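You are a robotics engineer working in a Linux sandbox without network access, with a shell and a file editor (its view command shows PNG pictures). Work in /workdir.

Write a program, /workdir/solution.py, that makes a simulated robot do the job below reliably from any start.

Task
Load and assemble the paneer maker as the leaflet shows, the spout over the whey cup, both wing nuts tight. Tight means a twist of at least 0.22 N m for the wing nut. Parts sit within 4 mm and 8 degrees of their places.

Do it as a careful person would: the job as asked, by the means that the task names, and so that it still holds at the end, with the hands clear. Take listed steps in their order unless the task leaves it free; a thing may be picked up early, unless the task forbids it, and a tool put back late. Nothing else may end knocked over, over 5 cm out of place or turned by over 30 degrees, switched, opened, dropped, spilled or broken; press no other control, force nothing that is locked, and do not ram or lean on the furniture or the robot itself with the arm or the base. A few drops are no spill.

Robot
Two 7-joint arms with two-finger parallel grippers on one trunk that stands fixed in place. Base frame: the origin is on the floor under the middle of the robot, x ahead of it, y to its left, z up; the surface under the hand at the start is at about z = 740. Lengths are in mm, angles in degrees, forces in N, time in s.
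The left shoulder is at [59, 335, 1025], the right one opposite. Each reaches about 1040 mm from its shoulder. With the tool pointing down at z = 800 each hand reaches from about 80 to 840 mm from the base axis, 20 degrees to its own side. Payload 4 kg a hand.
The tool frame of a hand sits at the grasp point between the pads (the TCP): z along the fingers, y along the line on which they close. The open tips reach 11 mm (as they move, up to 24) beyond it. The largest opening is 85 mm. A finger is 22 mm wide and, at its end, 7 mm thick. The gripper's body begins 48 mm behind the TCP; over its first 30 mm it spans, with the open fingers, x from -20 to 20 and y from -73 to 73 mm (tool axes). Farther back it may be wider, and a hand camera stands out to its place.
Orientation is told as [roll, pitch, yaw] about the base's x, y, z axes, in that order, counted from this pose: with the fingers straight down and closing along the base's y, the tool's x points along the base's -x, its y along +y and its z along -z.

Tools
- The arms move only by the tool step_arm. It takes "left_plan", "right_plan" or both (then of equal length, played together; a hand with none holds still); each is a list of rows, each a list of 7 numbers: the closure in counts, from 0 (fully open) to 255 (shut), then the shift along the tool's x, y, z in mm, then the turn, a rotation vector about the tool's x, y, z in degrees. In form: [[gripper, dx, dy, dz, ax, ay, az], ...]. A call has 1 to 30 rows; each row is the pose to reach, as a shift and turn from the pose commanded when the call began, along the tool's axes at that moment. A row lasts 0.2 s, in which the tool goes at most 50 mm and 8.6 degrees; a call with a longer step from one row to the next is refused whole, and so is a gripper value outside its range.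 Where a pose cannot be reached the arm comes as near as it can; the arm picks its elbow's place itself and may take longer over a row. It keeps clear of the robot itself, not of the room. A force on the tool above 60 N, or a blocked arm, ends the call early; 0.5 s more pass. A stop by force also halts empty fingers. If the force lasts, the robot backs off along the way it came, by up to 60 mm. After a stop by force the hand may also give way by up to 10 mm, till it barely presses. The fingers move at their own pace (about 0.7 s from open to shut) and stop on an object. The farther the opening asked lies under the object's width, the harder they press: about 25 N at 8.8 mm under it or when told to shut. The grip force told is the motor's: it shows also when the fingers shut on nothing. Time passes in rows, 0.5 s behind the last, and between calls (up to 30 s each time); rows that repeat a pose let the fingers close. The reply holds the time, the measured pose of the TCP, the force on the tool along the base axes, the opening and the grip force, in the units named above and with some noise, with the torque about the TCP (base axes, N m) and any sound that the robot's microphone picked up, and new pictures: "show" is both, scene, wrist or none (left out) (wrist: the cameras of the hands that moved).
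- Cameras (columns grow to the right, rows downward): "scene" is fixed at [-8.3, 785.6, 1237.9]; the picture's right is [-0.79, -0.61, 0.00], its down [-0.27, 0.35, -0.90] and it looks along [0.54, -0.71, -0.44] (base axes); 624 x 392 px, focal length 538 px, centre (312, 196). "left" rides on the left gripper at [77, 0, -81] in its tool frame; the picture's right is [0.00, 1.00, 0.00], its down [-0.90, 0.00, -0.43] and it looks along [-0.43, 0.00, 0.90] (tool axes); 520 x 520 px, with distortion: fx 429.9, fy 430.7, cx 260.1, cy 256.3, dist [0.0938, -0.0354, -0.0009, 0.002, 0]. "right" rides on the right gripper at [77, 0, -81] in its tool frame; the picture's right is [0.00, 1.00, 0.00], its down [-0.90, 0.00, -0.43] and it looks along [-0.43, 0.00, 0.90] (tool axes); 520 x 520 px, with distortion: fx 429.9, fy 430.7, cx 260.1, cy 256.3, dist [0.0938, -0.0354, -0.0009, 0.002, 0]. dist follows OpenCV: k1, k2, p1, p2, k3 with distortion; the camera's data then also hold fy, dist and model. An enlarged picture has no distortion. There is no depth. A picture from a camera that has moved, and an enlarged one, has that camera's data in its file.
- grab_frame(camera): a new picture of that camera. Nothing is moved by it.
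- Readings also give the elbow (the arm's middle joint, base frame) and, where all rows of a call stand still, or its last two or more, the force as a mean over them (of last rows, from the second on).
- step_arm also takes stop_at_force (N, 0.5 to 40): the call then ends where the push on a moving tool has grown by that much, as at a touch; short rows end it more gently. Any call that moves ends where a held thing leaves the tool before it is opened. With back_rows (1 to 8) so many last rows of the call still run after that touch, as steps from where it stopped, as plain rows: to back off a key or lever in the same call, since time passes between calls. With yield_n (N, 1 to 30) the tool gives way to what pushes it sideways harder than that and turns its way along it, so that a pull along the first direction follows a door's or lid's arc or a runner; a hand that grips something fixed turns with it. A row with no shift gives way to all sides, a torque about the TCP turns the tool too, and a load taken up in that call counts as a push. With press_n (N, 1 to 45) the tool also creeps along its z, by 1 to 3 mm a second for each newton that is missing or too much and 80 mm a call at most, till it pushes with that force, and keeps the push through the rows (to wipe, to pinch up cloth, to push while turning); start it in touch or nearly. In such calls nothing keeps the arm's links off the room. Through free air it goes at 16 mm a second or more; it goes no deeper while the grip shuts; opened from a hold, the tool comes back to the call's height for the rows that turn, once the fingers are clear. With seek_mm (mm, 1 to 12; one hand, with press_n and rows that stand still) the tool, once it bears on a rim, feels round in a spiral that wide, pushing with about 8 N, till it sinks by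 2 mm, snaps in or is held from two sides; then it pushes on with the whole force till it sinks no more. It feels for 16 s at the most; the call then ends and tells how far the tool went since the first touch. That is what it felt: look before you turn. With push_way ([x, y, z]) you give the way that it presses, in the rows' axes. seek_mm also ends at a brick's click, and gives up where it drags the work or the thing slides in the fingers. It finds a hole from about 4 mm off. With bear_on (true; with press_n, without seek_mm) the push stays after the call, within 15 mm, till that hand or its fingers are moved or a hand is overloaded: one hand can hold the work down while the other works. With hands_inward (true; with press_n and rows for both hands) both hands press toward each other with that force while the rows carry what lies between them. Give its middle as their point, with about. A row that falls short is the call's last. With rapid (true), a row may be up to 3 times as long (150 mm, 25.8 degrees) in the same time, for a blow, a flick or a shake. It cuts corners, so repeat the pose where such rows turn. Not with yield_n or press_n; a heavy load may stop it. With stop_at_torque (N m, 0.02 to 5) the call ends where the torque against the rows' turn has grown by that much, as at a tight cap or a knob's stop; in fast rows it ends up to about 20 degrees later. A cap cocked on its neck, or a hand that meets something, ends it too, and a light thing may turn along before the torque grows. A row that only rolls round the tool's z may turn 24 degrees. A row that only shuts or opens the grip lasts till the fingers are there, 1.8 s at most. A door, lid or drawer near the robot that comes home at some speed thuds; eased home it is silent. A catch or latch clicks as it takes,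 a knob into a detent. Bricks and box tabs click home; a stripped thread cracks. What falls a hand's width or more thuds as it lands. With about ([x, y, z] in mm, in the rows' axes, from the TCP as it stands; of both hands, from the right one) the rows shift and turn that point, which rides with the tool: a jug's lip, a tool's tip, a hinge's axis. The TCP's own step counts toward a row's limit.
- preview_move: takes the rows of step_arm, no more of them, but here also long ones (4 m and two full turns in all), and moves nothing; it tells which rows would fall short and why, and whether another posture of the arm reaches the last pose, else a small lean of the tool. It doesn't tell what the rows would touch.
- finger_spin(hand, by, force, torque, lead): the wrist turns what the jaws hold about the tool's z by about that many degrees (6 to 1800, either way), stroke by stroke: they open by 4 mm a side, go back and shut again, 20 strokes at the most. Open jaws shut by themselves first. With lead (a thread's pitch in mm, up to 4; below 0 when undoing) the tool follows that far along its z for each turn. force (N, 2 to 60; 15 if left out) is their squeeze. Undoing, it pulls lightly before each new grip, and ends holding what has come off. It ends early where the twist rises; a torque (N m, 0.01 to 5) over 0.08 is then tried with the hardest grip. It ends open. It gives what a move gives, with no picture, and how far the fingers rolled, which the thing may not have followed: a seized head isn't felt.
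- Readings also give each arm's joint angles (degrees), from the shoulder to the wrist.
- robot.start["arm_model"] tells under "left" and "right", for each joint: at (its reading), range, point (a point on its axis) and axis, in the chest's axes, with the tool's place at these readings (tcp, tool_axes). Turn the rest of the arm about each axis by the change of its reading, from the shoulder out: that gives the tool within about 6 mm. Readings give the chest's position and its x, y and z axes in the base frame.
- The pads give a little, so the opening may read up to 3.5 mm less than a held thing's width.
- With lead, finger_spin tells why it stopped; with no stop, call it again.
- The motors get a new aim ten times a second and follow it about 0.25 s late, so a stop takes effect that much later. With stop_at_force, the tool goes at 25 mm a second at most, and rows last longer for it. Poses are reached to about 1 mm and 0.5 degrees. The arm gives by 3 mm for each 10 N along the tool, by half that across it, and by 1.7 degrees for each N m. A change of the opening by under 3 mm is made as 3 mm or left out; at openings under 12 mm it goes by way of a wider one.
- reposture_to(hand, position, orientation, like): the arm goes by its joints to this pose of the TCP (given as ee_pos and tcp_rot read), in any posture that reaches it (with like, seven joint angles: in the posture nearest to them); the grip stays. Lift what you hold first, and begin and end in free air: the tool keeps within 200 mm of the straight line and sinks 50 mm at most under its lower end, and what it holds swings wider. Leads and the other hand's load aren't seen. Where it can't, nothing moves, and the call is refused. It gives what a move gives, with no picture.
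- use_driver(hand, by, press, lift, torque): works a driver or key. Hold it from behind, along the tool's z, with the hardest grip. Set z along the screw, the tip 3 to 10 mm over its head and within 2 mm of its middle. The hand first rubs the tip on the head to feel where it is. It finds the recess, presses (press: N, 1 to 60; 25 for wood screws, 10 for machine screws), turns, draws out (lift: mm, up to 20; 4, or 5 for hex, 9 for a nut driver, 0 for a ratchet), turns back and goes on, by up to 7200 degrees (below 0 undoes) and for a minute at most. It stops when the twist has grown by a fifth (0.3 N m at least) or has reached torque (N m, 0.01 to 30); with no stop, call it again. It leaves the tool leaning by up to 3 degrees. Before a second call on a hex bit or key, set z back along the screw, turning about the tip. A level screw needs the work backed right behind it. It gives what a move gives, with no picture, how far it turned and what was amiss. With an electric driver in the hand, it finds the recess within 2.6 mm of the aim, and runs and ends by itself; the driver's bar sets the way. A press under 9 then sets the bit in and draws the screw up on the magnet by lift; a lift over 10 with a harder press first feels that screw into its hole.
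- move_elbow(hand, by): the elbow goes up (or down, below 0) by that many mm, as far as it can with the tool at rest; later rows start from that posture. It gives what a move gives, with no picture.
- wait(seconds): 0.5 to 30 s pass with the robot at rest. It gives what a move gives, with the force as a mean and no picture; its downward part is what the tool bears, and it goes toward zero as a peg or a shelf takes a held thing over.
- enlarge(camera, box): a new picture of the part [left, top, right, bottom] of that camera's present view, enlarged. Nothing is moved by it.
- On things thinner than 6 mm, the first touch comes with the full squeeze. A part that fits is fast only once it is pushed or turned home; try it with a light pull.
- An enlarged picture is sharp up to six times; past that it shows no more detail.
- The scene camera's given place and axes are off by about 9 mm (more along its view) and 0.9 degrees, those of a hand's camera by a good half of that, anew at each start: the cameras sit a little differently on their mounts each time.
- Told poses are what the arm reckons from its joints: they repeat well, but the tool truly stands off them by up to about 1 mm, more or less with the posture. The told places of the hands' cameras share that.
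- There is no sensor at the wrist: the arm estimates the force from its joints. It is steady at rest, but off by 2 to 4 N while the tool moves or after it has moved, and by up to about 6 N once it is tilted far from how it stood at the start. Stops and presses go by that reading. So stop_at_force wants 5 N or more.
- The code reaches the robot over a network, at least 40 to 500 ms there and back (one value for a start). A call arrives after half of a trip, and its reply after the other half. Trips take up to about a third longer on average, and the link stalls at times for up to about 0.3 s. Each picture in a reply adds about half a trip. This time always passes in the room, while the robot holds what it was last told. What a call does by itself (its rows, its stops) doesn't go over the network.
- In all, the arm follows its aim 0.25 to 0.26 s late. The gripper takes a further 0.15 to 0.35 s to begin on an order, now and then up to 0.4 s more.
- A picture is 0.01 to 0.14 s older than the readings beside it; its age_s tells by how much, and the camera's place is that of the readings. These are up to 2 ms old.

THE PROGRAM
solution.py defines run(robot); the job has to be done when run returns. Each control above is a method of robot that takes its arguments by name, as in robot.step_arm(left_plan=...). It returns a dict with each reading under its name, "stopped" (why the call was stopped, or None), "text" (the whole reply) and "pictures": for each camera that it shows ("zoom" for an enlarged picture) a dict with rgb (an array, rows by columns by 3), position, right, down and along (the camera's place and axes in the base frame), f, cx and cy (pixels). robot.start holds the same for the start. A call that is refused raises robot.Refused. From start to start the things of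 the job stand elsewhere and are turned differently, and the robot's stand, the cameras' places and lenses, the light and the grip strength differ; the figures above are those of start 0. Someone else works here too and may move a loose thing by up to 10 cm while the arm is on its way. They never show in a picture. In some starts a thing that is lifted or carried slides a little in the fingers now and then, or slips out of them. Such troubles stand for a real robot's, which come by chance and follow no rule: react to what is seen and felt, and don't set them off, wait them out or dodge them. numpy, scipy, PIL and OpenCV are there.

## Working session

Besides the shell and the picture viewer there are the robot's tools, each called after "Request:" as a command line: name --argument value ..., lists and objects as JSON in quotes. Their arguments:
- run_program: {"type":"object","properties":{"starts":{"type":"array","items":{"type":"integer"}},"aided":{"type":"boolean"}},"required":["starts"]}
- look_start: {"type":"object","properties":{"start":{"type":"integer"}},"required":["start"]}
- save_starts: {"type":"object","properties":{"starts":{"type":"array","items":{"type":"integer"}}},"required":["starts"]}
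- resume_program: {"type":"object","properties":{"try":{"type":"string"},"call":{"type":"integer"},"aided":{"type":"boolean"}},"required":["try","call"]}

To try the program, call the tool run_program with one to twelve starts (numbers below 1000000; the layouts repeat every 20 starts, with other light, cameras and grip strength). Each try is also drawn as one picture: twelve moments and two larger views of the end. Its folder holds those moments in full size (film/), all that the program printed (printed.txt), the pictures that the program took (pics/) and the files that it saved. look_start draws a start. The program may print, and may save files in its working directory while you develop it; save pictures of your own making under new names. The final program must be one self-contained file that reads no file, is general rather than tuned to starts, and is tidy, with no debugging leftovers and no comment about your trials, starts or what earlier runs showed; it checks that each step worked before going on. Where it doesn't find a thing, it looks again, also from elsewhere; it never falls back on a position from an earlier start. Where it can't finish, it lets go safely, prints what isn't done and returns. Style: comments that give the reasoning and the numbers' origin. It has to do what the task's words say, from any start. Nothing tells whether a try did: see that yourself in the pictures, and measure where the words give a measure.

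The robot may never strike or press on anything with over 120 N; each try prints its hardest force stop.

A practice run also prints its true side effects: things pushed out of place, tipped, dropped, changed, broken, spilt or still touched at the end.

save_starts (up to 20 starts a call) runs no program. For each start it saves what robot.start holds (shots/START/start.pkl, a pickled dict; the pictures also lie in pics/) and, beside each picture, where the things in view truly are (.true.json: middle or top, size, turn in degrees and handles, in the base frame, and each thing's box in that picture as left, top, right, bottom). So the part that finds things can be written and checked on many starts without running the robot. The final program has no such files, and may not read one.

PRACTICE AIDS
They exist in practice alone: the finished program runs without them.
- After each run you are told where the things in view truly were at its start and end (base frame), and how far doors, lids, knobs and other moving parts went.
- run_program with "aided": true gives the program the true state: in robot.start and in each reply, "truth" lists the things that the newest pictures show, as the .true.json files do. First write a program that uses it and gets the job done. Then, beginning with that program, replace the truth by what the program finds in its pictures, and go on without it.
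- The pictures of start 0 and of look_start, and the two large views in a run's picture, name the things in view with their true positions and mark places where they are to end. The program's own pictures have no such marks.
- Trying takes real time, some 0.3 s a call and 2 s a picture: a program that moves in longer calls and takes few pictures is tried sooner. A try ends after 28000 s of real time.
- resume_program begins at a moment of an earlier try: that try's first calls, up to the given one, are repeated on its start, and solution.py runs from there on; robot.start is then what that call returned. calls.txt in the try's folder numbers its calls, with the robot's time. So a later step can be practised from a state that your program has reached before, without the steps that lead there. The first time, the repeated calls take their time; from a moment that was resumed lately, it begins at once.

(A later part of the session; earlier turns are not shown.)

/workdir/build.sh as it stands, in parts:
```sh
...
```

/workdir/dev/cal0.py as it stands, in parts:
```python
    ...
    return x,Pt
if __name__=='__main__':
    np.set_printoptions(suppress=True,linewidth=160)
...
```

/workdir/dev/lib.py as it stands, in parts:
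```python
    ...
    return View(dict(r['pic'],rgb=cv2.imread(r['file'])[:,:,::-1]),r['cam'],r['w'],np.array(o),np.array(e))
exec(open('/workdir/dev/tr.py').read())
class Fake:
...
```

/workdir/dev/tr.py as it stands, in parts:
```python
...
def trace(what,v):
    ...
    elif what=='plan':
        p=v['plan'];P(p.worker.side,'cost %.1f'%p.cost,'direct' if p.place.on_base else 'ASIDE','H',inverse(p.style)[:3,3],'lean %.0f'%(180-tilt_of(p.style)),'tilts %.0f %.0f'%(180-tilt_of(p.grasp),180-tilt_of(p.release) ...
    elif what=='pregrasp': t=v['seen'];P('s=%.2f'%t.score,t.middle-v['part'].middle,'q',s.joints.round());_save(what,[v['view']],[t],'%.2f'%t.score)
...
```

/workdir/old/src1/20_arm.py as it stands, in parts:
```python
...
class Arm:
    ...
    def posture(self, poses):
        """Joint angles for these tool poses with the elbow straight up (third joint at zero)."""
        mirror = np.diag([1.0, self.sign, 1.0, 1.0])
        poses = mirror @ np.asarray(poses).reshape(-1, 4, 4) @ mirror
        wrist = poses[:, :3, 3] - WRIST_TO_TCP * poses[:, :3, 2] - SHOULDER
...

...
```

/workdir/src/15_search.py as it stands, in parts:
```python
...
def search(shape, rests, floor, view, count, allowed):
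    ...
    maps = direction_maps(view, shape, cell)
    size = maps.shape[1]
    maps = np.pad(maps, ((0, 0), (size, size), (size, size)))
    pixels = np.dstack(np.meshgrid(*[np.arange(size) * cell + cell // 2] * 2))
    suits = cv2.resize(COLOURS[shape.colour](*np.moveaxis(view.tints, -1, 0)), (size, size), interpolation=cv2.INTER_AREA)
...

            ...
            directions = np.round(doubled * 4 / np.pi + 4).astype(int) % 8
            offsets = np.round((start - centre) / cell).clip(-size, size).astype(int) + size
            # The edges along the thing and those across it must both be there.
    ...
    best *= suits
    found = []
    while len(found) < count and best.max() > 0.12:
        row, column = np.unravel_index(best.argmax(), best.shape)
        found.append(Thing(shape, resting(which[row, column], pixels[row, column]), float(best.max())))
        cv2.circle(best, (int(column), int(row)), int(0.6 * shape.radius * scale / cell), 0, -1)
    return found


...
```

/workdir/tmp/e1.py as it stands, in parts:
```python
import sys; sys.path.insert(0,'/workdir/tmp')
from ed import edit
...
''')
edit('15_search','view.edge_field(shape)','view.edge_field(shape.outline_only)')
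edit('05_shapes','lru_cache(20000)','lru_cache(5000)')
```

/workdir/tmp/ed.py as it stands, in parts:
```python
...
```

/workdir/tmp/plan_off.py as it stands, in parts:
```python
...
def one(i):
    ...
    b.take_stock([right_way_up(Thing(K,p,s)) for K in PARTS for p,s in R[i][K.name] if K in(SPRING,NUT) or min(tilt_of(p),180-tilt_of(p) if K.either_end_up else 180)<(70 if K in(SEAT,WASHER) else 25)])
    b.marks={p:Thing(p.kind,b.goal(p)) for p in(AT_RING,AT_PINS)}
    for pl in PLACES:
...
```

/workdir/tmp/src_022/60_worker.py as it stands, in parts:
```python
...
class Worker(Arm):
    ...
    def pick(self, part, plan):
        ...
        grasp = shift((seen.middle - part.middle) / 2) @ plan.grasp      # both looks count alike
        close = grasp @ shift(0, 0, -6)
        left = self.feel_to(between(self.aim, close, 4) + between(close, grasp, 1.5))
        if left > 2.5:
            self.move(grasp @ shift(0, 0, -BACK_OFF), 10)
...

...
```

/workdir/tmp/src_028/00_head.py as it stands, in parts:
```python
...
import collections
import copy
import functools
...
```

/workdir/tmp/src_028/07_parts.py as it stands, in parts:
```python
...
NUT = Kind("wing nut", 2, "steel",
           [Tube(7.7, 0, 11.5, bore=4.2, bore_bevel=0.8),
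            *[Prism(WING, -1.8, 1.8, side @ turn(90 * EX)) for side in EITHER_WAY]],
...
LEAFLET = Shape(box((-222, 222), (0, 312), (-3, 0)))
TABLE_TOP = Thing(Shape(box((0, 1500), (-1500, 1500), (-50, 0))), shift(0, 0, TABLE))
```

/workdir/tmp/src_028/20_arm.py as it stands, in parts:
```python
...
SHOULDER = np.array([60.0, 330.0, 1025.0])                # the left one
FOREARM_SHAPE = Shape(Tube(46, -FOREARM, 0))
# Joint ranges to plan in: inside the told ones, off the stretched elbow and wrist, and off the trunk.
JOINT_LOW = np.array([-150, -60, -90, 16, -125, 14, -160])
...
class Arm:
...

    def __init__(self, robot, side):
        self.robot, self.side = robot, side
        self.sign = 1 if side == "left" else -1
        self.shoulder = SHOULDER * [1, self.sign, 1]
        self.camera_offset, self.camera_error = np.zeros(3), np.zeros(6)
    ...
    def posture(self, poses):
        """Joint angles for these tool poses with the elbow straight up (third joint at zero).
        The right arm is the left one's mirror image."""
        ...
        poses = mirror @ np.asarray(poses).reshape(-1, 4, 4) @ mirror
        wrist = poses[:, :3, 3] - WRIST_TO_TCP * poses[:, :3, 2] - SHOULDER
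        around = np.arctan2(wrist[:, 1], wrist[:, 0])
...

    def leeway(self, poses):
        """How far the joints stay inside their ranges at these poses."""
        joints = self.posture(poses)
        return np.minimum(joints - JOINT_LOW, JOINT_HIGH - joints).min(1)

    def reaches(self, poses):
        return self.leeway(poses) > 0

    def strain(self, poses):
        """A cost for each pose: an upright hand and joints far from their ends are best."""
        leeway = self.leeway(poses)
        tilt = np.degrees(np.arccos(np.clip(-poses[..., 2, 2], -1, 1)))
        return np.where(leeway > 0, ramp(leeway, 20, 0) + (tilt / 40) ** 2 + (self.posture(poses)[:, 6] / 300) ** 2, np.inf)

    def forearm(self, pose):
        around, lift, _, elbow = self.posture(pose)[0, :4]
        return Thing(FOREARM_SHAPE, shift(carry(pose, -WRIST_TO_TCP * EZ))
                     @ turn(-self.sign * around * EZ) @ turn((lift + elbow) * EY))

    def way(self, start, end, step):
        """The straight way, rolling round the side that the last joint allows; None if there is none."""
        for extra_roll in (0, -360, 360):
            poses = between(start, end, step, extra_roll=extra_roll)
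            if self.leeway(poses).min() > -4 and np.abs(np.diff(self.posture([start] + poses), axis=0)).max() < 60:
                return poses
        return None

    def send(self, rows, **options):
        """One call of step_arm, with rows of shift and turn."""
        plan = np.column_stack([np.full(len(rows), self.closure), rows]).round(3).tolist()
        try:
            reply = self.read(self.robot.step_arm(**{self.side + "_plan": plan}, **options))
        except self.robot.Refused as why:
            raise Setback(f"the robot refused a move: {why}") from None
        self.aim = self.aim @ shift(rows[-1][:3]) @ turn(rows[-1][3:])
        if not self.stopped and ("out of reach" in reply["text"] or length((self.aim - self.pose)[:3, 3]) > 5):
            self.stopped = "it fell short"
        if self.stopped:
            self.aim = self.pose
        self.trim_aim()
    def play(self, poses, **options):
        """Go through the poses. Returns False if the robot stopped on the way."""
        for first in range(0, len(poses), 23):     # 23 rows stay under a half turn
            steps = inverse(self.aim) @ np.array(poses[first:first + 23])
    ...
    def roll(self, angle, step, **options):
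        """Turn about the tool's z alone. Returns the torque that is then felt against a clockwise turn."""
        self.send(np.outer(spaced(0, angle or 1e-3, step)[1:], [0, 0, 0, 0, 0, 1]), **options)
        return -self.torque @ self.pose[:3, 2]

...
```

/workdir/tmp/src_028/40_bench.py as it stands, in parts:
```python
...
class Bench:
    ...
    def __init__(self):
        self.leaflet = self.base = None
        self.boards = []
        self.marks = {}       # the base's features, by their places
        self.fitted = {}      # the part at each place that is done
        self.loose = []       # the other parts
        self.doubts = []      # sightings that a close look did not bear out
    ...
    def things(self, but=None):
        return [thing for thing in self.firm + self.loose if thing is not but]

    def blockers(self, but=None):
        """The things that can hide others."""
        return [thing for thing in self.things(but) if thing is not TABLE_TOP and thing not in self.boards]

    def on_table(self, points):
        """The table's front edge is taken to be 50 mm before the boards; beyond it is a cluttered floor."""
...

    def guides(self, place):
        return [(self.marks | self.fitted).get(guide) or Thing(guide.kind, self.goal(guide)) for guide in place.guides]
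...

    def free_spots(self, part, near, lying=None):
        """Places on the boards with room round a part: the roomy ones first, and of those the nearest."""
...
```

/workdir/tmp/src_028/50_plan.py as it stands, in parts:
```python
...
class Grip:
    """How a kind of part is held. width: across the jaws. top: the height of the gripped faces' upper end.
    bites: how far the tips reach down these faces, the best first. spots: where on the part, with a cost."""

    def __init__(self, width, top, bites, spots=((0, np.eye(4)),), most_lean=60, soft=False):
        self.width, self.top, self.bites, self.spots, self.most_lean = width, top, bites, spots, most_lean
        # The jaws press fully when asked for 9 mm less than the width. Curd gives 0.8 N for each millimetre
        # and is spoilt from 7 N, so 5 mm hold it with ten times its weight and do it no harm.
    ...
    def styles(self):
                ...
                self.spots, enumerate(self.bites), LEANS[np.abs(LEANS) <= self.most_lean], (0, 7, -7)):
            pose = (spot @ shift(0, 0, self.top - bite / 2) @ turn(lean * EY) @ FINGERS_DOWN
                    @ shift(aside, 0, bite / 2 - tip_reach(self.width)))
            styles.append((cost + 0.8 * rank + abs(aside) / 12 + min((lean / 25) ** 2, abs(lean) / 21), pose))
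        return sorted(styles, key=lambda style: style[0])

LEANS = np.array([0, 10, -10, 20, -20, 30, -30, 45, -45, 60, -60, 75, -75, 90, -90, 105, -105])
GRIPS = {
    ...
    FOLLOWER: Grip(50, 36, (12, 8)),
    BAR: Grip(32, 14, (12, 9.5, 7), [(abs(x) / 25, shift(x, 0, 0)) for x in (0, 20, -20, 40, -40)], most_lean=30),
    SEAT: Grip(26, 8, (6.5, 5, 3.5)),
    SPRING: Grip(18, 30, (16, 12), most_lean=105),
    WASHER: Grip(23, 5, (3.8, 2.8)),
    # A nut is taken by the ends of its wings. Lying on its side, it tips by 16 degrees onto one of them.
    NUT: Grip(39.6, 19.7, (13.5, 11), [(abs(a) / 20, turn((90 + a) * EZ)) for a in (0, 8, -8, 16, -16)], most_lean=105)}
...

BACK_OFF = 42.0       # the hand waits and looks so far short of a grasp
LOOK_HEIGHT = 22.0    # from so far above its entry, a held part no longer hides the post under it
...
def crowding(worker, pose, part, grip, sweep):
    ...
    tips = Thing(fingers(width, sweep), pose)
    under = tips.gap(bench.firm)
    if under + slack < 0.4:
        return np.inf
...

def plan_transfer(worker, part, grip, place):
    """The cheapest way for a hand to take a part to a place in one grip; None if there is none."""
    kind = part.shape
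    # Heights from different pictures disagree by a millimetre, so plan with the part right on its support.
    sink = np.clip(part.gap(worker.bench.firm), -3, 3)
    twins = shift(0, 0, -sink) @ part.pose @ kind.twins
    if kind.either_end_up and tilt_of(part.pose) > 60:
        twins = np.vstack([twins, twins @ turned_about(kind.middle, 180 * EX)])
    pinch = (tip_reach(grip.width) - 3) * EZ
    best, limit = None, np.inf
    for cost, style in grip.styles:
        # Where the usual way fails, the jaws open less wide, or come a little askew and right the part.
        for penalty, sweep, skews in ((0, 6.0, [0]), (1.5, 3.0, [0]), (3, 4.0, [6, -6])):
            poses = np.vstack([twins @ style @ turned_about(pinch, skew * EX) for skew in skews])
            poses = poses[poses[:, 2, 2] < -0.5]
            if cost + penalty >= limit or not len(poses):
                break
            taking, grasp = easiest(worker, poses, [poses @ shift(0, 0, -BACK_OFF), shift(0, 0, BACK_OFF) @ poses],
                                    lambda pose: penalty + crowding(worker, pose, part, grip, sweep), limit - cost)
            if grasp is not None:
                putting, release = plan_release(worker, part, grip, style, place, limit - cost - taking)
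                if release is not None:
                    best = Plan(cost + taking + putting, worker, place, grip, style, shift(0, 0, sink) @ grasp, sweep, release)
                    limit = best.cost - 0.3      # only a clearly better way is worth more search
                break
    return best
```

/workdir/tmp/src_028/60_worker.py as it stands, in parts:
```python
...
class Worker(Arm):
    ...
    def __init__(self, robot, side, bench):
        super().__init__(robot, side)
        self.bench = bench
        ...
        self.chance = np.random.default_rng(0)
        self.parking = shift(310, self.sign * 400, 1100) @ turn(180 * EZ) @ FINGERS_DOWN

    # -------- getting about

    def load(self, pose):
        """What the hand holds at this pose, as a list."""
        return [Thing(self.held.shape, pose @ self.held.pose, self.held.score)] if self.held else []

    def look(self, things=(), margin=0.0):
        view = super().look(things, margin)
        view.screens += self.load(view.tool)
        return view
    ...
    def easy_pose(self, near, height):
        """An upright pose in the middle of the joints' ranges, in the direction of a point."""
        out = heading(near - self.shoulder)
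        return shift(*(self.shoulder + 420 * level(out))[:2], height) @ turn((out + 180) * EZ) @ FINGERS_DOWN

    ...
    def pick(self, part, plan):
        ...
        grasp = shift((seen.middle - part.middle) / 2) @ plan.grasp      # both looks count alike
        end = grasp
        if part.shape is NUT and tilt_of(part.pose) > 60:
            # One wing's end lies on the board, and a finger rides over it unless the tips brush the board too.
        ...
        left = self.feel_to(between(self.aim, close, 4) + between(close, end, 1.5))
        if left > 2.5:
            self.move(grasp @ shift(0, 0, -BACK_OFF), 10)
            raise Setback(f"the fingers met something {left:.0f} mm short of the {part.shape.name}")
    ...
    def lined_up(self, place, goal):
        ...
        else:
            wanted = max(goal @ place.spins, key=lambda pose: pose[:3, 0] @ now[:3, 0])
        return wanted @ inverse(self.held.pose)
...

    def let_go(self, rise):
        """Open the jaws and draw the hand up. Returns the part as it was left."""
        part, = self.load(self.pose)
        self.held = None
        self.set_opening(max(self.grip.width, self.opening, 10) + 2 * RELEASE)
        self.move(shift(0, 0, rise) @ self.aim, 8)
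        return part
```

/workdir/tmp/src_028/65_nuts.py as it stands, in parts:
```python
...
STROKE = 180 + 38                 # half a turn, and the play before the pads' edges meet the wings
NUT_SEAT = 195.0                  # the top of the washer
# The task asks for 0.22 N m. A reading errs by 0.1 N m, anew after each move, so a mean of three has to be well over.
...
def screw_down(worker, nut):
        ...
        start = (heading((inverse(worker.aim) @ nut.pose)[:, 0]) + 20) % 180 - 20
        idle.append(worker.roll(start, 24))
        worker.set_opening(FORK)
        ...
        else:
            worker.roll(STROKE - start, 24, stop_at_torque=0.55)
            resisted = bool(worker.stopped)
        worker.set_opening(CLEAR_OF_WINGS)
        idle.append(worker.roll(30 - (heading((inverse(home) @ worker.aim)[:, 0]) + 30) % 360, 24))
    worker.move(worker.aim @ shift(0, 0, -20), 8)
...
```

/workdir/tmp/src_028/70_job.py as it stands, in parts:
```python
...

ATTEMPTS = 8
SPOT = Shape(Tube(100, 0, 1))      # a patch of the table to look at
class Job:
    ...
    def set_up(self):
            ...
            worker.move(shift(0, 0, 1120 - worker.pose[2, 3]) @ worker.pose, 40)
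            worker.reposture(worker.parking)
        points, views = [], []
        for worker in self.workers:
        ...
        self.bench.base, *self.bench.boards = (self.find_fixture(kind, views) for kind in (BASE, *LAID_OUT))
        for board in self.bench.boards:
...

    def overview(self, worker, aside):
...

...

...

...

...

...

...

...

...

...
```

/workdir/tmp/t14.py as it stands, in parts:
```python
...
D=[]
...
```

```bash
cd /workdir; export OMP_NUM_THREADS=1 OPENBLAS_NUM_THREADS=1; cat > tmp/e2.py <<'E'
import sys; sys.path.insert(0,'/workdir/tmp')
from ed import edit
edit('15_search',
'''    size = maps.shape[1]
    maps = np.pad(maps, ((0, 0), (size, size), (size, size)))
''','''    size, rim = maps.shape[1], int(2 * shape.radius * scale / cell) + 2
    maps = np.pad(maps, ((0, 0), (rim, rim), (rim, rim)))
''','.clip(-size, size).astype(int) + size','.clip(-rim, rim).astype(int) + rim')

edit('07_parts','''TABLE_TOP = ''','''WALL = Shape(box((-1500, 1500), (-500, 0), (0, 2500)))
TABLE_TOP = ''')

edit('20_arm',
'''FOREARM_SHAPE = Shape(Tube(46, -FOREARM, 0))
''','''JOINT_AXES = np.array([-EZ, EY, EZ, EY, EZ, EY, EZ])
LINKS = [shift(0, 0, link) for link in (0, 0, UPPER_ARM, 0, FOREARM, 0, 0)]
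FOREARM_SHAPE = Shape(Tube(46, -FOREARM, 0))
ELBOW_GIRTH, WRIST_GIRTH = 75.0, 55.0                     # how far their housings stand out
''',
'''    def __init__(self, robot, side):
        self.robot, self.side = robot, side
        self.sign = 1 if side == "left" else -1
''','''    def __init__(self, robot, side, wall):
        self.robot, self.side, self.wall = robot, side, wall
        self.sign = 1 if side == "left" else -1
        self.mirror = np.diag([1.0, self.sign, 1.0, 1.0])      # the right arm is the left one's mirror image
''',
('''        """Joint angles for these tool poses''','''        wrist = poses[:, :3, 3]'''),
'''        """Joint angles for these tool poses with the elbow straight up (third joint at zero)."""
        poses = self.mirror @ np.reshape(poses, (-1, 4, 4)) @ self.mirror
''',
('''    def leeway(self, poses):''','''    def reaches'''),
'''    def leeway(self, poses):
        """How many degrees the joints stay inside their ranges at these poses; 2 mm from the wall count as one."""
        joints = self.posture(poses)
        wrists = np.reshape(poses, (-1, 4, 4))[:, :3] @ (0, 0, -WRIST_TO_TCP, 1)
        return np.minimum(np.minimum(joints - JOINT_LOW, JOINT_HIGH - joints).min(1),
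                          (self.wall.distance(wrists) - WRIST_GIRTH) / 2)

    def elbows(self, poses):
        """Where the elbow will be at each pose. The robot gets there by the least change of its joints,
        which swings the elbow far aside when the hand rolls."""
        joints, places = self.joints.copy(), []
        for wanted in self.mirror @ np.array(poses) @ self.mirror @ shift(0, 0, -WRIST_TO_TCP) @ turn(180 * EZ):
            for _ in range(2):
                frames = np.array(list(itertools.accumulate(
                    (turn(angle * axis) @ link for angle, axis, link in zip(joints, JOINT_AXES, LINKS)),
                    np.matmul, initial=shift(SHOULDER))))
                axes = np.einsum("nij,nj->ni", frames[:-1, :3, :3], JOINT_AXES)
                rates = np.hstack([np.radians(np.cross(axes, (frames[-1] - frames[:-1])[:, :3, 3])), axes])
                miss = np.r_[(wanted - frames[-1])[:3, 3], turn_vector(wanted @ inverse(frames[-1]))]
                joints += rates @ np.linalg.solve(rates.T @ rates + 0.01 * np.eye(6), miss)
            places.append(frames[3, :3, 3])
        return carry(self.mirror, places)

    def free_rows(self, poses):
        """How many of the poses leave the elbow clear of the wall. If none does, the elbow is raised first."""
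        for _ in range(4):
            now, *gaps = self.wall.distance(self.elbows([self.aim, *poses]))
            count = np.argmin([gap > min(ELBOW_GIRTH, now - 1) for gap in gaps] + [False])
            if count:
                return count
            trace("elbow", dict(note=(now, self.joints)))
            with contextlib.suppress(self.robot.Refused):
                self.read(self.robot.move_elbow(hand=self.side, by=100))
        raise Setback("the elbow would touch the wall")

''',
('''        for first in range(0, len(poses), 23):''','''            if self.stopped:
                return False'''),
'''        while poses:
            count = self.free_rows(poses[:23])     # 23 rows stay under a half turn
            steps, poses = inverse(self.aim) @ np.array(poses[:count]), poses[count:]
            self.send(np.hstack([steps[:, :3, 3], turn_vector(steps)]), **options)
''',
'''        self.send(np.outer(spaced(0, angle or 1e-3, step)[1:], [0, 0, 0, 0, 0, 1]), **options)
''','''        angles = spaced(0, angle or 1e-3, step)[1:]
        while len(angles):
            count = self.free_rows([self.aim @ turn(angle * EZ) for angle in angles])
            self.send(np.outer(angles[:count], [0, 0, 0, 0, 0, 1]), **options)
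            angles = [] if self.stopped else angles[count:] - angles[count - 1]
''')
edit('00_head','import copy','import contextlib\nimport copy')

edit('40_bench',
'''        self.boards = []
''','''        self.boards = []
        # A wall stands at the table's right end. Till its place is known, the arm keeps near its shoulder's line.
        self.wall = Thing(WALL, shift(0, -SHOULDER[1] - 180, 0))
''',
'''        return [thing for thing in self.firm + self.loose if thing is not but]
''','''        return [thing for thing in (*self.firm, *self.loose, self.wall) if thing is not but]
''',
'''if thing is not TABLE_TOP and thing not in self.boards]''','''if thing not in (TABLE_TOP, self.wall, *self.boards)]''',
('''    def on_table(self, points):''','''    def guides(self'''),
'''    def place_wall(self):
        """The table ends 205 mm beyond the spring board; 20 mm of that are kept as a margin."""
        self.wall.pose = self.boards[1].pose @ shift(0, -SPRING_BOARD.half_size[1] - 185, -TABLE)

    def on_table(self, points):
        """The table's front edge is 55 mm before the spring board; beyond it is a cluttered floor."""
        return carry(inverse(self.boards[1].pose), points)[..., 0] > -SPRING_BOARD.half_size[0] - 55

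    def floors(self):
        """The heights at which a part can lie, each with a test for points 8 mm over it: the table with its
        boards, the base's slab and pedestal, and the top of what is stacked there."""
        def on_base(points):
            return np.min([thing.distance(points) for thing in (self.base, *stack)], 0) < 14

        stack = [part for place, part in self.fitted.items() if length(place.pose[:2, 3] - PEDESTAL_AT) < 1]
        heights = [TABLE + SLAB_TOP, TABLE + PEDESTAL_TOP + 2] + [part.skin[:, 2].max() for part in stack[-1:]]
        return [(TABLE + 6, self.on_table)] + [(height, on_base) for height in heights]

''',
('''    def free_spots(self''',None),
'''    def roomy_first(self, part, poses, spins, near):
        """Places at those poses that leave room round a part: the roomy ones first, and of those the nearest."""
        spots = [Place(part.shape, (0, 0), 0, 2, spins=spins, frame=pose) for pose in poses]
        room = {spot: Thing(part.shape, spot.pose).gap(self.blockers(part)) for spot in spots}
        return sorted((spot for spot in spots if room[spot] > 8),
                      key=lambda spot: length(spot.pose[:3, 3] - near) + 300 * ramp(room[spot], FAR, 8))

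    def free_spots(self, part, near, lying=None):
        """Places on the boards for a part: upright, or else lying at the given pose over the board."""
        kind = part.shape
        x, y = CURD_BOARD.half_size[:2] - 5 - (kind.half_size[1::-1] if kind is BAR else kind.radius)
        rest, spins = (turn(90 * EZ), kind.twins if kind is BAR else ALL_ROUND) if lying is None else (lying, ONE_WAY)
        poses = [board.pose @ shift(*at, BOARD_THICKNESS) @ rest
                 for board in self.boards for at in itertools.product(spaced(-x, x, 30), spaced(-y, y, 30))]
        return self.roomy_first(part, poses, spins, near)

    def edge_spots(self, nut, near):
        """Places where a lying nut has a wing's end out over a board's edge. With the hub 14 mm from the edge,
        it rolls by 22 degrees till that wing rests on it."""
        x, y = CURD_BOARD.half_size[:2]
        poses = [board.pose @ turn(side * EZ) @ shift(along, edge - 14, BOARD_THICKNESS + HUB_RADIUS)
                 @ turn(68 * EX) @ end @ turn(90 * EY) @ shift(-NUT.middle)
                 for board in self.boards for side, edge in ((0, y), (90, x), (180, y), (270, x))
                 for along in range(-90, 91, 45) for end in EITHER_WAY]
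        return self.roomy_first(nut, poses, EITHER_WAY, near)
''')
edit('07_parts','''WING = ''','''HUB_RADIUS = 7.7
WING = ''','Tube(7.7, 0, 11.5','Tube(HUB_RADIUS, 0, 11.5')

edit('60_worker',
'super().__init__(robot, side)','super().__init__(robot, side, bench.wall)',
'''        self.parking = shift(310, self.sign * 400, 1100) @ turn(180 * EZ) @ FINGERS_DOWN

    # -------- getting about
''','''
    # -------- getting about

    @property
    def parking(self):
        """High before the shoulder or farther out, so that the other arm has the base to itself."""
        out = max([SHOULDER[1], *(self.sign * board.middle[1] + 100 for board in self.bench.boards)])
        return shift(310, self.sign * out, 1100) @ turn(180 * EZ) @ FINGERS_DOWN
''',
'''in the direction of a point."""
        out = heading(near - self.shoulder)
''','''toward a point but never outward."""
        out = self.sign * min(self.sign * heading(near - self.shoulder), 0)
''')
edit('70_job',
'''        for board in self.bench.boards:
            self.survey(''','''        self.bench.place_wall()
        for board in self.bench.boards:
            self.survey(''',
('''        """Pictures straight down on an arm's half''','''        worker.reposture(worker.parking)
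        return views'''),
'''        """Pictures of an arm's half of the table, from above all that stands there."""
        poses = [aimed_at(np.array([x + aside, worker.sign * (y - aside), TABLE]), (0, worker.sign * slant, -1), 450, 180)
                 for y, slant in ((120, 0), (380, 0.12)) for x in (640, 420)]
        views = [worker.look() for pose in poses if worker.reposture(pose)]
''',
('''        found = [part for kind in kinds for part in sightings(''','''        bench.take_stock(found)'''),
'''        found = []
        for kind, (height, bears) in itertools.product(kinds, bench.floors()[:None if spilt else 1]):
            found += sightings(kind, kind.rests + kind.spills * spilt, height, views, others,
                               lambda places, view: (np.abs(places - middle)[:, :2].max(1) < 210) & bears(places))
''')
E
python3 tmp/e2.py; cat > tmp/t16.py <<'E'
exec(open('dev/lib.py').read())
w=Worker(Fake,'right',Bench())
for run,n,a in(('runs/027_start3',22,216.8),('runs/027_start3',24,-218)):
    w.aim,_,w.joints=pose_at(run,n);t=time.time();E=w.elbows([w.aim@turn(x*EZ) for x in spaced(0,a,24)]);t=time.time()-t
    w.aim,_,w.joints=pose_at(run,n+1);print(E[-1],w.elbows([w.aim]),t)
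w=Worker(Fake,'left',Bench());print(w.elbows([w.aim]),Fake.start['left_elbow'])
j=job_at('runs/028_start20',15);n=[p for p in j.bench.loose if p.shape is NUT][0]
for s in j.bench.edge_spots(n,n.middle)[:4]: print((inverse(j.bench.boards[1].pose)@s.pose)[:3].round(2).tolist(),Thing(NUT,s.pose).gap(j.bench.firm))
E
python3 tmp/t16.py; python3 tmp/t10.py | tail -1
```

```text
[ 330.55 -286.55 1344.36] [[ 295.48  -97.66 1285.08]] 0.005294084548950195
[ 301.79 -203.36 1345.27] [[ 383.4  -370.98 1291.1 ]] 0.004532575607299805
[[ 181.59  350.68 1427.32]] [186.0, 357.1, 1424.9]
[[-0.93, -0.37, 0.0, -126.0], [0.0, 0.0, 1.0, 35.15], [-0.37, 0.93, 0.0, 17.7]] 0.07493587068995389
[[-0.93, 0.37, -0.0, -126.0], [-0.0, -0.0, -1.0, 54.85], [-0.37, -0.93, 0.0, 17.7]] 0.07493587068995389
[[-0.93, -0.37, 0.0, -126.0], [0.0, 0.0, 1.0, 80.15], [-0.37, 0.93, 0.0, 17.7]] 0.07493587068995389
[[-0.93, 0.37, -0.0, -126.0], [-0.0, -0.0, -1.0, 99.85], [-0.37, -0.93, 0.0, 17.7]] 0.0749358706898402
wing nut 260 236 5000 18s
```

```bash
cd /workdir; export OMP_NUM_THREADS=1 OPENBLAS_NUM_THREADS=1; cat > tmp/t16.py <<'E'
exec(open('dev/lib.py').read())
w=Worker(Fake,'right',Bench());seen=set()
for run in sorted(glob.glob('runs/02[3-7]*')):
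  for l in open(run+'/calls_full.txt'):
    m=re.search(r"## (\d+) step_arm \{'right_plan': \((\d+), \[[\d.]+, -?0.0, -?0.0, -?0.0, -?0.0, -?0.0, ([-\d.]+)\]",l)
    if m and 'stopped' not in l:
        n,rows,a=int(m.group(1)),int(m.group(2)),float(m.group(3));key=(run,round(a/rows/2),round(a/60))
        if abs(a)<25 or key in seen: continue
        seen.add(key)
        w.aim,_,w.joints=pose_at(run,n-1);q0=w.joints;E=w.elbows([w.aim@turn(x*EZ) for x in spaced(0,a,24)])
        w.aim,_,w.joints=pose_at(run,n);print(run[5:8],n,rows,round(a),'y %.0f pred %.0f true %.0f'%(E[0][1],E[-1][1],w.elbows([w.aim])[0][1]),q0[[2,6]],w.joints[[2,6]])
E
python3 tmp/t16.py
```

```text
027 14 5 114 y -303 pred -248 true -111 [-27.3  97.7] [60.5 20.4]
027 16 5 104 y -112 pred -74 true -71 [60.2 20.9] [ 80.8 -76. ]
027 18 10 -218 y -71 pred -159 true -373 [ 80.7 -75.9] [-65.1  82.5]
027 23 10 217 y -374 pred -287 true -98 [-64.9  80.8] [ 66.4 -81.3]
027 30 9 216 y -367 pred -278 true -98 [-61.5  81.3] [ 65.9 -81.4]
027 79 6 27 y -370 pred -361 true -358 [-61.6  81.7] [-55.4  57.3]
027 146 11 -263 y -233 pred -356 true -378 [   5.3 -151.4] [-66.6  81.1]
027 149 2 45 y -377 pred -364 true -315 [-66.4  80.8] [-33.3  49.9]
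027 213 9 -198 y -262 pred -354 true -364 [ -7.9 -92.6] [-58.1  83.5]
```

```bash
cd /workdir; export OMP_NUM_THREADS=1 OPENBLAS_NUM_THREADS=1; cat > tmp/e3.py <<'E'
import sys; sys.path.insert(0,'/workdir/tmp')
from ed import edit
edit('65_nuts',
'''NUT_SEAT = ''','''BRISK = 12                        # degrees a row; any faster and the whole arm swings to help the wrist
NUT_SEAT = ''',
'roll(start, 24)','roll(start, BRISK)','roll(STROKE - start, 24,','roll(STROKE - start, BRISK,','% 360, 24))','% 360, BRISK))')

edit('50_plan',
('''    """How a kind of part is held.''','''        # The jaws press'''),
'''    """How a kind of part is held. width: across the jaws. top: the height of the gripped faces' upper end.
    bites: how far the tips reach down these faces, the best first. spots: where on the part, with a cost."""

    def __init__(self, width, top, bites, spots=((0, np.eye(4)),), most_lean=150, soft=False):
        self.width, self.top, self.bites, self.spots, self.most_lean = width, top, bites, spots, most_lean
''',
'''            pose = (spot @ shift(0, 0, self.top - bite / 2) @ turn(lean * EY) @ FINGERS_DOWN
                    @ shift(aside, 0, bite / 2 - tip_reach(self.width)))
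''','''            beyond = max(bite / 2, 4 * (abs(lean) > 50))      # from the side, the tips must pass the part's middle
            pose = (spot @ shift(0, 0, self.top - bite / 2) @ turn(lean * EY) @ FINGERS_DOWN
                    @ shift(aside, 0, beyond - tip_reach(self.width)))
''',
'''LEANS = np.array([0, 10, -10, 20, -20, 30, -30, 45, -45, 60, -60, 75, -75, 90, -90, 105, -105])''',
'''LEANS = np.r_[-150:-30:15, -30:30:10, 30:151:15]''',
''' for x in (0, 20, -20, 40, -40)], most_lean=30),''',''' for x in (0, 20, -20, 40, -40)], most_lean=60),''',
'''Grip(18, 30, (16, 12), most_lean=105)''','''Grip(18, 30, (16, 12))''',
('''    # A nut is taken by the ends of its wings.''','''BACK_OFF = '''),
'''    NUT: Grip(39.6, 19.7, (13.5, 11, 8.5), [(0, turn(90 * EZ))])}      # by the ends of its wings
# Grips that only serve to lay a part elsewhere. A lying nut tips onto one wing, which leaves a finger no room,
# so it is taken by the ends of its hub. A bar that stands on its edge is taken by its broad faces.
SIDE_GRIPS = {NUT: Grip(16.5, HUB_RADIUS, (12, 9, 5), [(0, shift(0, 0, 8.5) @ turn(90 * EX))], most_lean=60),
              BAR: Grip(14, 16, (20,), [(0, shift(0, 0, 7) @ turn(90 * EX))], most_lean=30)}
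# Ways to come at a part: a cost, how far each finger stands off, and how askew the jaws are. They right the part.
APPROACHES = (0, 6.0, [0]), (1.5, 3.0, [0]), (3, 4.0, [6, -6])
ROUGH_APPROACHES = *APPROACHES, (5, 5.0, [14, -14]), (7, 6.0, [24, -24])

''',
'''    under = tips.gap(bench.firm)
''','''    under = tips.gap(bench.firm)
''',
('''def plan_transfer(''',None),
'''def plan_transfer(worker, part, grip, place):
    """The cheapest way for a hand to take a part to a place in one grip; None if there is none.
    With no place, any way to get hold of the part will do."""
    kind = part.shape
    # Heights from different pictures disagree by a millimetre, so plan with the part right on its support.
    sink = np.clip(part.gap(worker.bench.firm), -3, 3)
    twins = shift(0, 0, -sink) @ part.pose @ kind.twins
    if kind.either_end_up and tilt_of(part.pose) > 60:
        twins = np.vstack([twins, twins @ turned_about(kind.middle, 180 * EX)])
    pinch = (tip_reach(grip.width) - 3) * EZ
    best, limit = None, np.inf
    for cost, style in grip.styles:
        for penalty, sweep, skews in APPROACHES if place else ROUGH_APPROACHES:
            poses = np.vstack([twins @ style @ turned_about(pinch, skew * EX) for skew in skews])
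            poses = poses[poses[:, 2, 2] < -0.45]
            if cost + penalty >= limit or not len(poses):
                continue
            taking, grasp = easiest(worker, poses, [poses @ shift(0, 0, -BACK_OFF), shift(0, 0, BACK_OFF) @ poses],
                                    lambda pose: penalty + crowding(worker, pose, part, grip, sweep), limit - cost)
            if grasp is not None:
                putting, release = plan_release(worker, part, grip, style, place, limit - cost - taking) if place else (0, grasp)
                if release is not None:
                    best = Plan(cost + taking + putting, worker, place, grip, style, shift(0, 0, sink) @ grasp, sweep, release)
                    limit = best.cost - 0.3      # only a clearly better way is worth more search
                break
    return best


def as_it_lies(part):
    """The pose of a part that keeps its tilt, rests over the origin and has its top toward the robot."""
    pose = turn((180 - heading(part.pose[:, 2])) * EZ) @ shift(-part.middle) @ part.pose
    return shift(0, 0, -carry(pose, part.shape.skin)[:, 2].min()) @ pose
''')

edit('60_worker',
('''        end = grasp
''','''        if left > 2.5:
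            self.move(grasp'''),
'''        close = grasp @ shift(0, 0, -6)
        left = self.feel_to(between(self.aim, close, 4) + between(close, grasp, 1.5))
''',
'''key=lambda pose: pose[:3, 0] @ now[:3, 0])''','''key=lambda pose: (pose * now)[:3, :3].sum())''',
('''    def let_go(self, rise):''',None),
'''    def let_go(self, rise):
        """Open the jaws and draw the hand up."""
        self.held = None
        self.set_opening(max(self.grip.width, self.opening, 10) + 2 * RELEASE)
        self.move(shift(0, 0, rise) @ self.aim, 8)
''')

edit('70_job',
'ATTEMPTS = 8','ATTEMPTS = 12',
('''    def find(self, kind):''','''        if not known(GLIMPSED):'''),
'''    def find(self, kind):
        """A loose part of this kind, first one that lies in the way on the base. A missing one is looked for
        where it was last; if none at all is known, the search widens."""
        def known(least):
            return [part for part in bench.loose if part.shape is kind and part.score > least]

        bench = self.bench
        last = [(doubt.middle, bench.wanted(kind)) for doubt in bench.doubts if doubt.shape is kind][-1:]
        own, other = (board.middle for board in sorted(bench.boards, key=lambda board: kind not in LAID_OUT[board.shape]))
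        wider = [own, bench.base.middle, other, own + 150 * unit(own - other), other + 150 * unit(other - own),
                 own + 150 * EX, other + 150 * EX]
        for spot, enough in last + [(spot, 1) for spot in wider]:
            if len(known(SEEN)) < enough and all(length((spot - done)[:2]) > 70 for done in bench.searched):
                bench.searched.append(spot)
                self.survey(spot, [kind], spilt=True)
''',
('''        usual = GRIPS[part.shape]''','''    def fetch'''),
'''        bench, kind = self.bench, part.shape
        direct = cheapest(part, GRIPS[kind], place, workers)
        if direct:
            return direct
        goal = bench.goal(place)[:3, 3]
        near = (goal + part.middle + self.nearest_worker(part.middle).parking[:3, 3]) / 3
        ways = [(GRIPS[kind], bench.free_spots(part, near)[:24:4])]
        if kind is NUT:
            ways += [(grips[NUT], bench.edge_spots(part, near)[:24]) for grips in (SIDE_GRIPS, GRIPS)]
        for grip, spots in ways:
            for spot in spots if cheapest(part, grip, None, workers) else []:
                aside = cheapest(part, grip, spot, workers)
                onward = aside and cheapest(Thing(kind, aside.release @ inverse(aside.style)), GRIPS[kind], place, self.workers)
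                if onward and onward.cost < EASY:
                    return aside
        for grip in filter(None, (SIDE_GRIPS.get(kind), GRIPS[kind])):
            anyhow = cheapest(part, grip, None, workers)
            if anyhow:
                return anyhow
        part.score /= 2      # its twin gets its turn first, which may make room
        raise Setback(f"there is no way to take the {kind.name}")

''',
'''ATTEMPTS = 12
''','''ATTEMPTS = 12
EASY = 14      # plans that cost more than this hold the part badly, or pass close by other things
''',
'''Returns where it is to go next, or None if it already sits right."""''','''Returns where it is to go next, if anywhere in particular."""''',
('''    def put(self, place):''','''    def inspect('''),
'''    def put(self, place):
        """Set the held part down at a place. Returns it as it was left."""
        worker = self.worker
        for _ in range(3):
            release = plan_release(worker, worker.held, worker.grip, inverse(worker.held.pose), place)[1]
            if release is None:
                break
            goal = self.sight_goal(place, release)
            if goal is not None:
                release = worker.lined_up(place, goal)
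                if crowding(worker, release, worker.held, worker.grip, 0.0) == np.inf:
                    continue
                part, = worker.load(release)
                try:
                    seated = worker.lower(release, place)
                except Lost:
                    seated = True      # from right over its place it has most likely fallen in; a look will tell
                if seated:
                    worker.let_go(place.entry + LOOK_HEIGHT + 10)
                    self.bench.loose.append(part)
                    return part
            self.measure_base()
        raise Setback(f"the {place.kind.name} does not go into its place")

    def put_aside(self):
        """Lay the held part on a free spot: upright if the hand can, else as it hangs, from as low as can be."""
        bench, worker = self.bench, self.worker
        part, = worker.load(worker.pose)
        near = (worker.pose + worker.parking)[:3, 3] / 2
        for lying in [None] + [shift(0, 0, fall) @ as_it_lies(part) for fall in (0, 4, 10, 20, 40)]:
            for spot in bench.free_spots(part, near, lying)[:60:2]:
                if plan_release(worker, worker.held, worker.grip, inverse(worker.held.pose), spot)[1] is not None:
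                    return self.put(spot)
        raise Setback("there is no free spot on the boards")

''',
('''    def fit_part(self, place):''','''    def tighten('''),
'''    def fit_part(self, place):
        for _ in range(ATTEMPTS):
            try:
                if self.worker.held:
                    self.put_aside()
                target = self.fetch(place)
                part = target and self.put(target)
                if target is place:
                    self.inspect(place, part)
            except Setback as why:
                print(f"Trying again: {why}.")
                if isinstance(why, Lost):
                    self.bench.doubts.append(why.part)
            if place in self.bench.fitted:
                return
        raise Setback(f"the {place.kind.name} could not be fitted")

''')
edit('dev/tr.py',"'direct' if p.place.on_base else 'ASIDE'","'ANYHOW' if not p.place else 'direct' if p.place.on_base else 'ASIDE','side'*(p.grip in SIDE_GRIPS.values())",
"    b.marks={","    b.place_wall()\n    b.marks={")
E
python3 tmp/e3.py; ./build.sh; cat tmp/plan_off.py | head -30
```

```text
exec(open('dev/lib.py').read())
R=pickle.load(open('tmp/cands.pkl','rb'))
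class Fake:
    start=pickle.load(open('shots/0/start.pkl','rb'))
def why(j,p,pl):
    if not os.environ.get('WHY'): return
    print('WHY',p.shape.name,p.middle,'z',p.pose[:3,2],'x',p.pose[:3,0],'gap',p.gap(j.bench.firm),'goal',j.bench.goal(pl)[:3,3])
    b=j.bench;W=GRIPS[p.shape].width;sink=np.clip(p.gap(b.firm),-3,3)
    for w in j.workers:
      T={}
      for c,st in GRIPS[p.shape].styles:
        lean=round(180-tilt_of(st))*int(np.sign(st[2,0]) or 1)
        for P in shift(0,0,-sink)@p.pose@p.shape.twins[::max(1,len(p.shape.twins)//12)]@st:
            if P[2,2]<-.5 and w.leeway(P)[0]>0:
                g=Thing(fingers(W,3.),P).gap(b.firm)
                if g>T.get(lean,[-99])[0]: T[lean]=g,P,st
      for lean,(g,P,st) in T.items(): print('  ',w.side,lean,'tilt %.0f tips %.1f %.1f body %.1f'%(180-tilt_of(P),g,Thing(fingers(W,3.),P).gap([t for t in b.loose if t is not p]),Thing(hand_body(W+6),P).gap(b.things(p))),'rel %.1f'%plan_release(w,p,st,pl)[0])
def one(i):
    out=[]
    j=Job(Fake);b=j.bench
    c=pickle.load(open(glob.glob(f'tmp/cal_00[678]_start{i}.pkl')[0],'rb'));b.leaflet=leaflet_from(np.vstack([c['left'][1],c['right'][1]]))
    def fx(K):
        p,s=R[i][K.name][0];return Thing(K,shift(*p[:2,3],740)@turn(heading(p[:,0])*EZ),s)
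    b.base=fx(BASE);b.boards=[fx(CURD_BOARD),fx(SPRING_BOARD)]
    b.take_stock([right_way_up(Thing(K,p,s)) for K in PARTS for p,s in R[i][K.name] if K in(SPRING,NUT) or min(tilt_of(p),180-tilt_of(p) if K.either_end_up else 180)<(70 if K in(SEAT,WASHER) else 25)])
    b.marks={p:Thing(p.kind,b.goal(p)) for p in(AT_RING,AT_PINS)}
    for pl in PLACES:
        ps=[p for p in b.loose if p.shape is pl.kind]
        if ps:
            p=best_of(ps);t=time.time();j.worker=j.nearest_worker(p.middle)
```

```bash
cd /workdir; export OMP_NUM_THREADS=1 OPENBLAS_NUM_THREADS=1; cat > tmp/mc.py <<'E'
# mc.py first|drop seed layouts...
exec(open('dev/lib.py').read())
R=pickle.load(open('tmp/cands.pkl','rb'))
def make(i):
    j=Job(Fake);b=j.bench
    c=pickle.load(open(glob.glob(f'tmp/cal_00[678]_start{i}.pkl')[0],'rb'));b.leaflet=leaflet_from(np.vstack([c['left'][1],c['right'][1]]))
    def fx(K):
        p,s=R[i][K.name][0];return Thing(K,shift(*p[:2,3],740)@turn(heading(p[:,0])*EZ),s)
    b.base=fx(BASE);b.boards=[fx(CURD_BOARD),fx(SPRING_BOARD)];b.place_wall()
    b.take_stock([right_way_up(Thing(K,p,s)) for K in PARTS for p,s in R[i][K.name] if K in(SPRING,NUT) or min(tilt_of(p),180-tilt_of(p) if K.either_end_up else 180)<(70 if K in(SEAT,WASHER) else 25)])
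    b.marks={p:Thing(p.kind,b.goal(p)) for p in(AT_RING,AT_PINS)};return j
def chain(j,p,pl):
    b=j.bench;out=''
    for k in range(4):
        j.worker=j.nearest_worker(p.middle)
        try: P=j.plan(p,pl,j.workers)
        except Setback: return out+'NOWAY',99
        if P.place is pl: return out+'%s%.0f/%.0f'%(P.worker.side[0],P.cost,180-tilt_of(P.style)),P.cost
        if P.place: p.pose=P.release@inverse(P.style);out+='edge>' if tilt_of(p.pose)>45 else 'up>'
        else:
            w=j.worker=P.worker;w.pose=shift(0,0,42)@P.grasp;w.held=Thing(p.shape,inverse(P.style),.5);w.grip=P.grip;b.loose.remove(p)
            j.put=lambda s:plan_release(w,w.held,w.grip,P.style,s)[1]@w.held.pose
            try: p.pose=j.put_aside()
            except Setback: return out+'NOSPOT',99
            finally: w.held=None;b.loose.append(p)
            t=tilt_of(p.pose);z=p.pose[:3,2];tall=p.shape in(SPRING,HOOP,FOLLOWER,NUT,CUP)
            p.pose=turned_about(p.middle,swing(z,z*[1,1,0] if tall and t>45 else EZ))@p.pose
            p.pose=shift(0,0,750-p.skin[:,2].min())@p.pose;out+='any>'
        right_way_up(p)
    return out+'LOOP',99
def drop(j,p,pl,g):
    b=j.bench;K=p.shape
    while 1:
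        at=p.middle+(b.goal(pl)[:3,3]-p.middle)*g.random()*.85+g.normal(size=3)*22
        r=turn(g.random()*360*EZ)
        if K in(CUP,HOOP,FOLLOWER,SPRING,NUT) and g.random()<.6: r=r@turn((125 if K is NUT and g.random()<.4 else 90)*EX)
        if K is BAR and g.random()<.1: r=r@turn(90*EX)
        if K is NUT and abs(tilt_of(r)-90)<1: r=r@turn(17*EZ)
        for z in(740,750,760):
            t=Thing(K,shift(*at[:2],z-carry(r,K.skin)[:,2].min())@r,.5)
            if t.gap(b.things(p))>-.1 and b.on_table(t.middle) and min(f.distance(np.array([[*t.middle[:2],z]]))[0] for f in b.firm)<.1: p.pose=t.pose;return
if __name__=='__main__':
  mode,seed=sys.argv[1],int(sys.argv[2]);N=0
  for i in map(int,sys.argv[3:]):
    j=make(i);b=j.bench;out=[]
    for k,pl in enumerate(PLACES):
        ps=[p for p in b.loose if p.shape is pl.kind]
        if ps:
            p=best_of(ps);N+=1
            if mode=='drop': drop(j,p,pl,np.random.default_rng([seed,i,k]))
            d='%d:%s t%.0f'%(k,p.shape.name.split()[-1],tilt_of(p.pose));m=carry(inverse(b.base.pose),p.middle);t=time.time();s,c=chain(j,p,pl);t=time.time()-t;b.loose.remove(p)
            if '>' in s and mode!='drop' or c>11 or t>20: out.append(d+' '+s+(' %.0fs'%t if t>10 else '')+(' %s'%m.round() if c==99 else ''))
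        b.fitted[pl]=Thing(pl.kind,b.goal(pl),.5)
    if out: print(i,'; '.join(out),flush=True)
  print('cases',N)
E
(timeout 560 python3 tmp/mc.py first 0 0 1 2 3 4 5 6 7 8 9 > tmp/a.txt 2>&1 &  timeout 560 python3 tmp/mc.py first 0 10 11 12 13 14 15 16 17 18 19 > tmp/b.txt 2>&1; wait); cat tmp/a.txt tmp/b.txt | sed 's/  */ /g'
```

```text
0 16:nut t89 r16/90
1 12:spring t87 r13/90; 16:nut t90 l11/75
4 14:washer t13 NOWAY 18s [ 57. -192. 5.]
5 15:nut t88 r14/90
6 16:nut t85 edge>r10/60
8 15:nut t90 edge>r12/75 11s; 16:nut t91 r17/105
9 15:nut t93 edge>r12/60
cases 163
13 16:nut t88 r11/90
15 15:nut t92 edge>r9/45
16 15:nut t93 edge>r10/45
17 15:nut t89 edge>r12/60
cases 162
```

```bash
cd /workdir; export OMP_NUM_THREADS=1 OPENBLAS_NUM_THREADS=1; (timeout 570 python3 tmp/mc.py drop 1 0 1 2 3 4 5 6 7 8 9 > tmp/a.txt 2>&1 &  timeout 570 python3 tmp/mc.py drop 1 10 11 12 13 14 15 16 17 18 19 > tmp/b.txt 2>&1; wait); cat tmp/a.txt tmp/b.txt | sed 's/  */ /g'
```

```text
0 13:washer t0 NOWAY 99s [33. 84. 22.]
1 0:cup t90 r14/75; 7:follower t90 l12/75; 10:seat t0 l5/20 34s; 16:nut t125 NOWAY [-51. -28. 27.]
3 9:seat t0 r8/30 34s; 11:spring t90 r15/90; 14:washer t0 NOWAY 81s [80. 1. 22.]; 16:nut t125 edge>r12/60
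4 14:washer t0 NOWAY 97s [-40. -43. 22.]
5 7:follower t90 r14/75; 16:nut t0 NOWAY 13s [-34. -32. 30.]
11 12:spring t90 r14/90; 14:washer t0 NOWAY 96s [-85. 66. 22.]
12 12:spring t90 r13/90; 14:washer t0 NOWAY 87s [ 40. -27. 22.]
13 8:bar t90 NOWAY [-209. -158. 16.]; 9:seat t0 NOWAY 149s [-70. 6. 24.]; 13:washer t0 NOWAY 100s [-63. -4. 22.]; 15:nut t125 edge>r12/90
```

```bash
cd /workdir; cat > tmp/e4.py <<'E'
import sys; sys.path.insert(0,'/workdir/tmp')
from ed import edit
edit('70_job',
('''        ways = [(GRIPS[kind], bench.free_spots''','''        part.score /= 2'''),
'''        holds = {grip: cheapest(part, grip, None, workers) for grip in (SIDE_GRIPS.get(kind), GRIPS[kind]) if grip}
        ways = [(GRIPS[kind], bench.free_spots(part, near)[:24:4])]
        ways += [(grip, bench.edge_spots(part, near)[:24]) for grip in holds if kind is NUT]
        for grip, spot in [(grip, spot) for grip, spots in ways for spot in spots if holds[grip]]:
            aside = cheapest(part, grip, spot, workers)
            onward = aside and cheapest(Thing(kind, aside.release @ inverse(aside.style)), GRIPS[kind], place, self.workers)
            if onward and onward.cost < EASY:
                return aside
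        for anyhow in filter(None, holds.values()):
            return anyhow
''')
E
python3 tmp/e4.py; ./build.sh; python3 -m pyflakes solution.py 2>&1 | head; ./build.sh dev/rec.py dev/tr.py; pkill -f mc.py; df -h /workdir | tail -1; du -sh runs
```

```text
python3.13: No module named pyflakes
/dev/vda        252G  3.8G   78G   5% /
2.4G	runs
```

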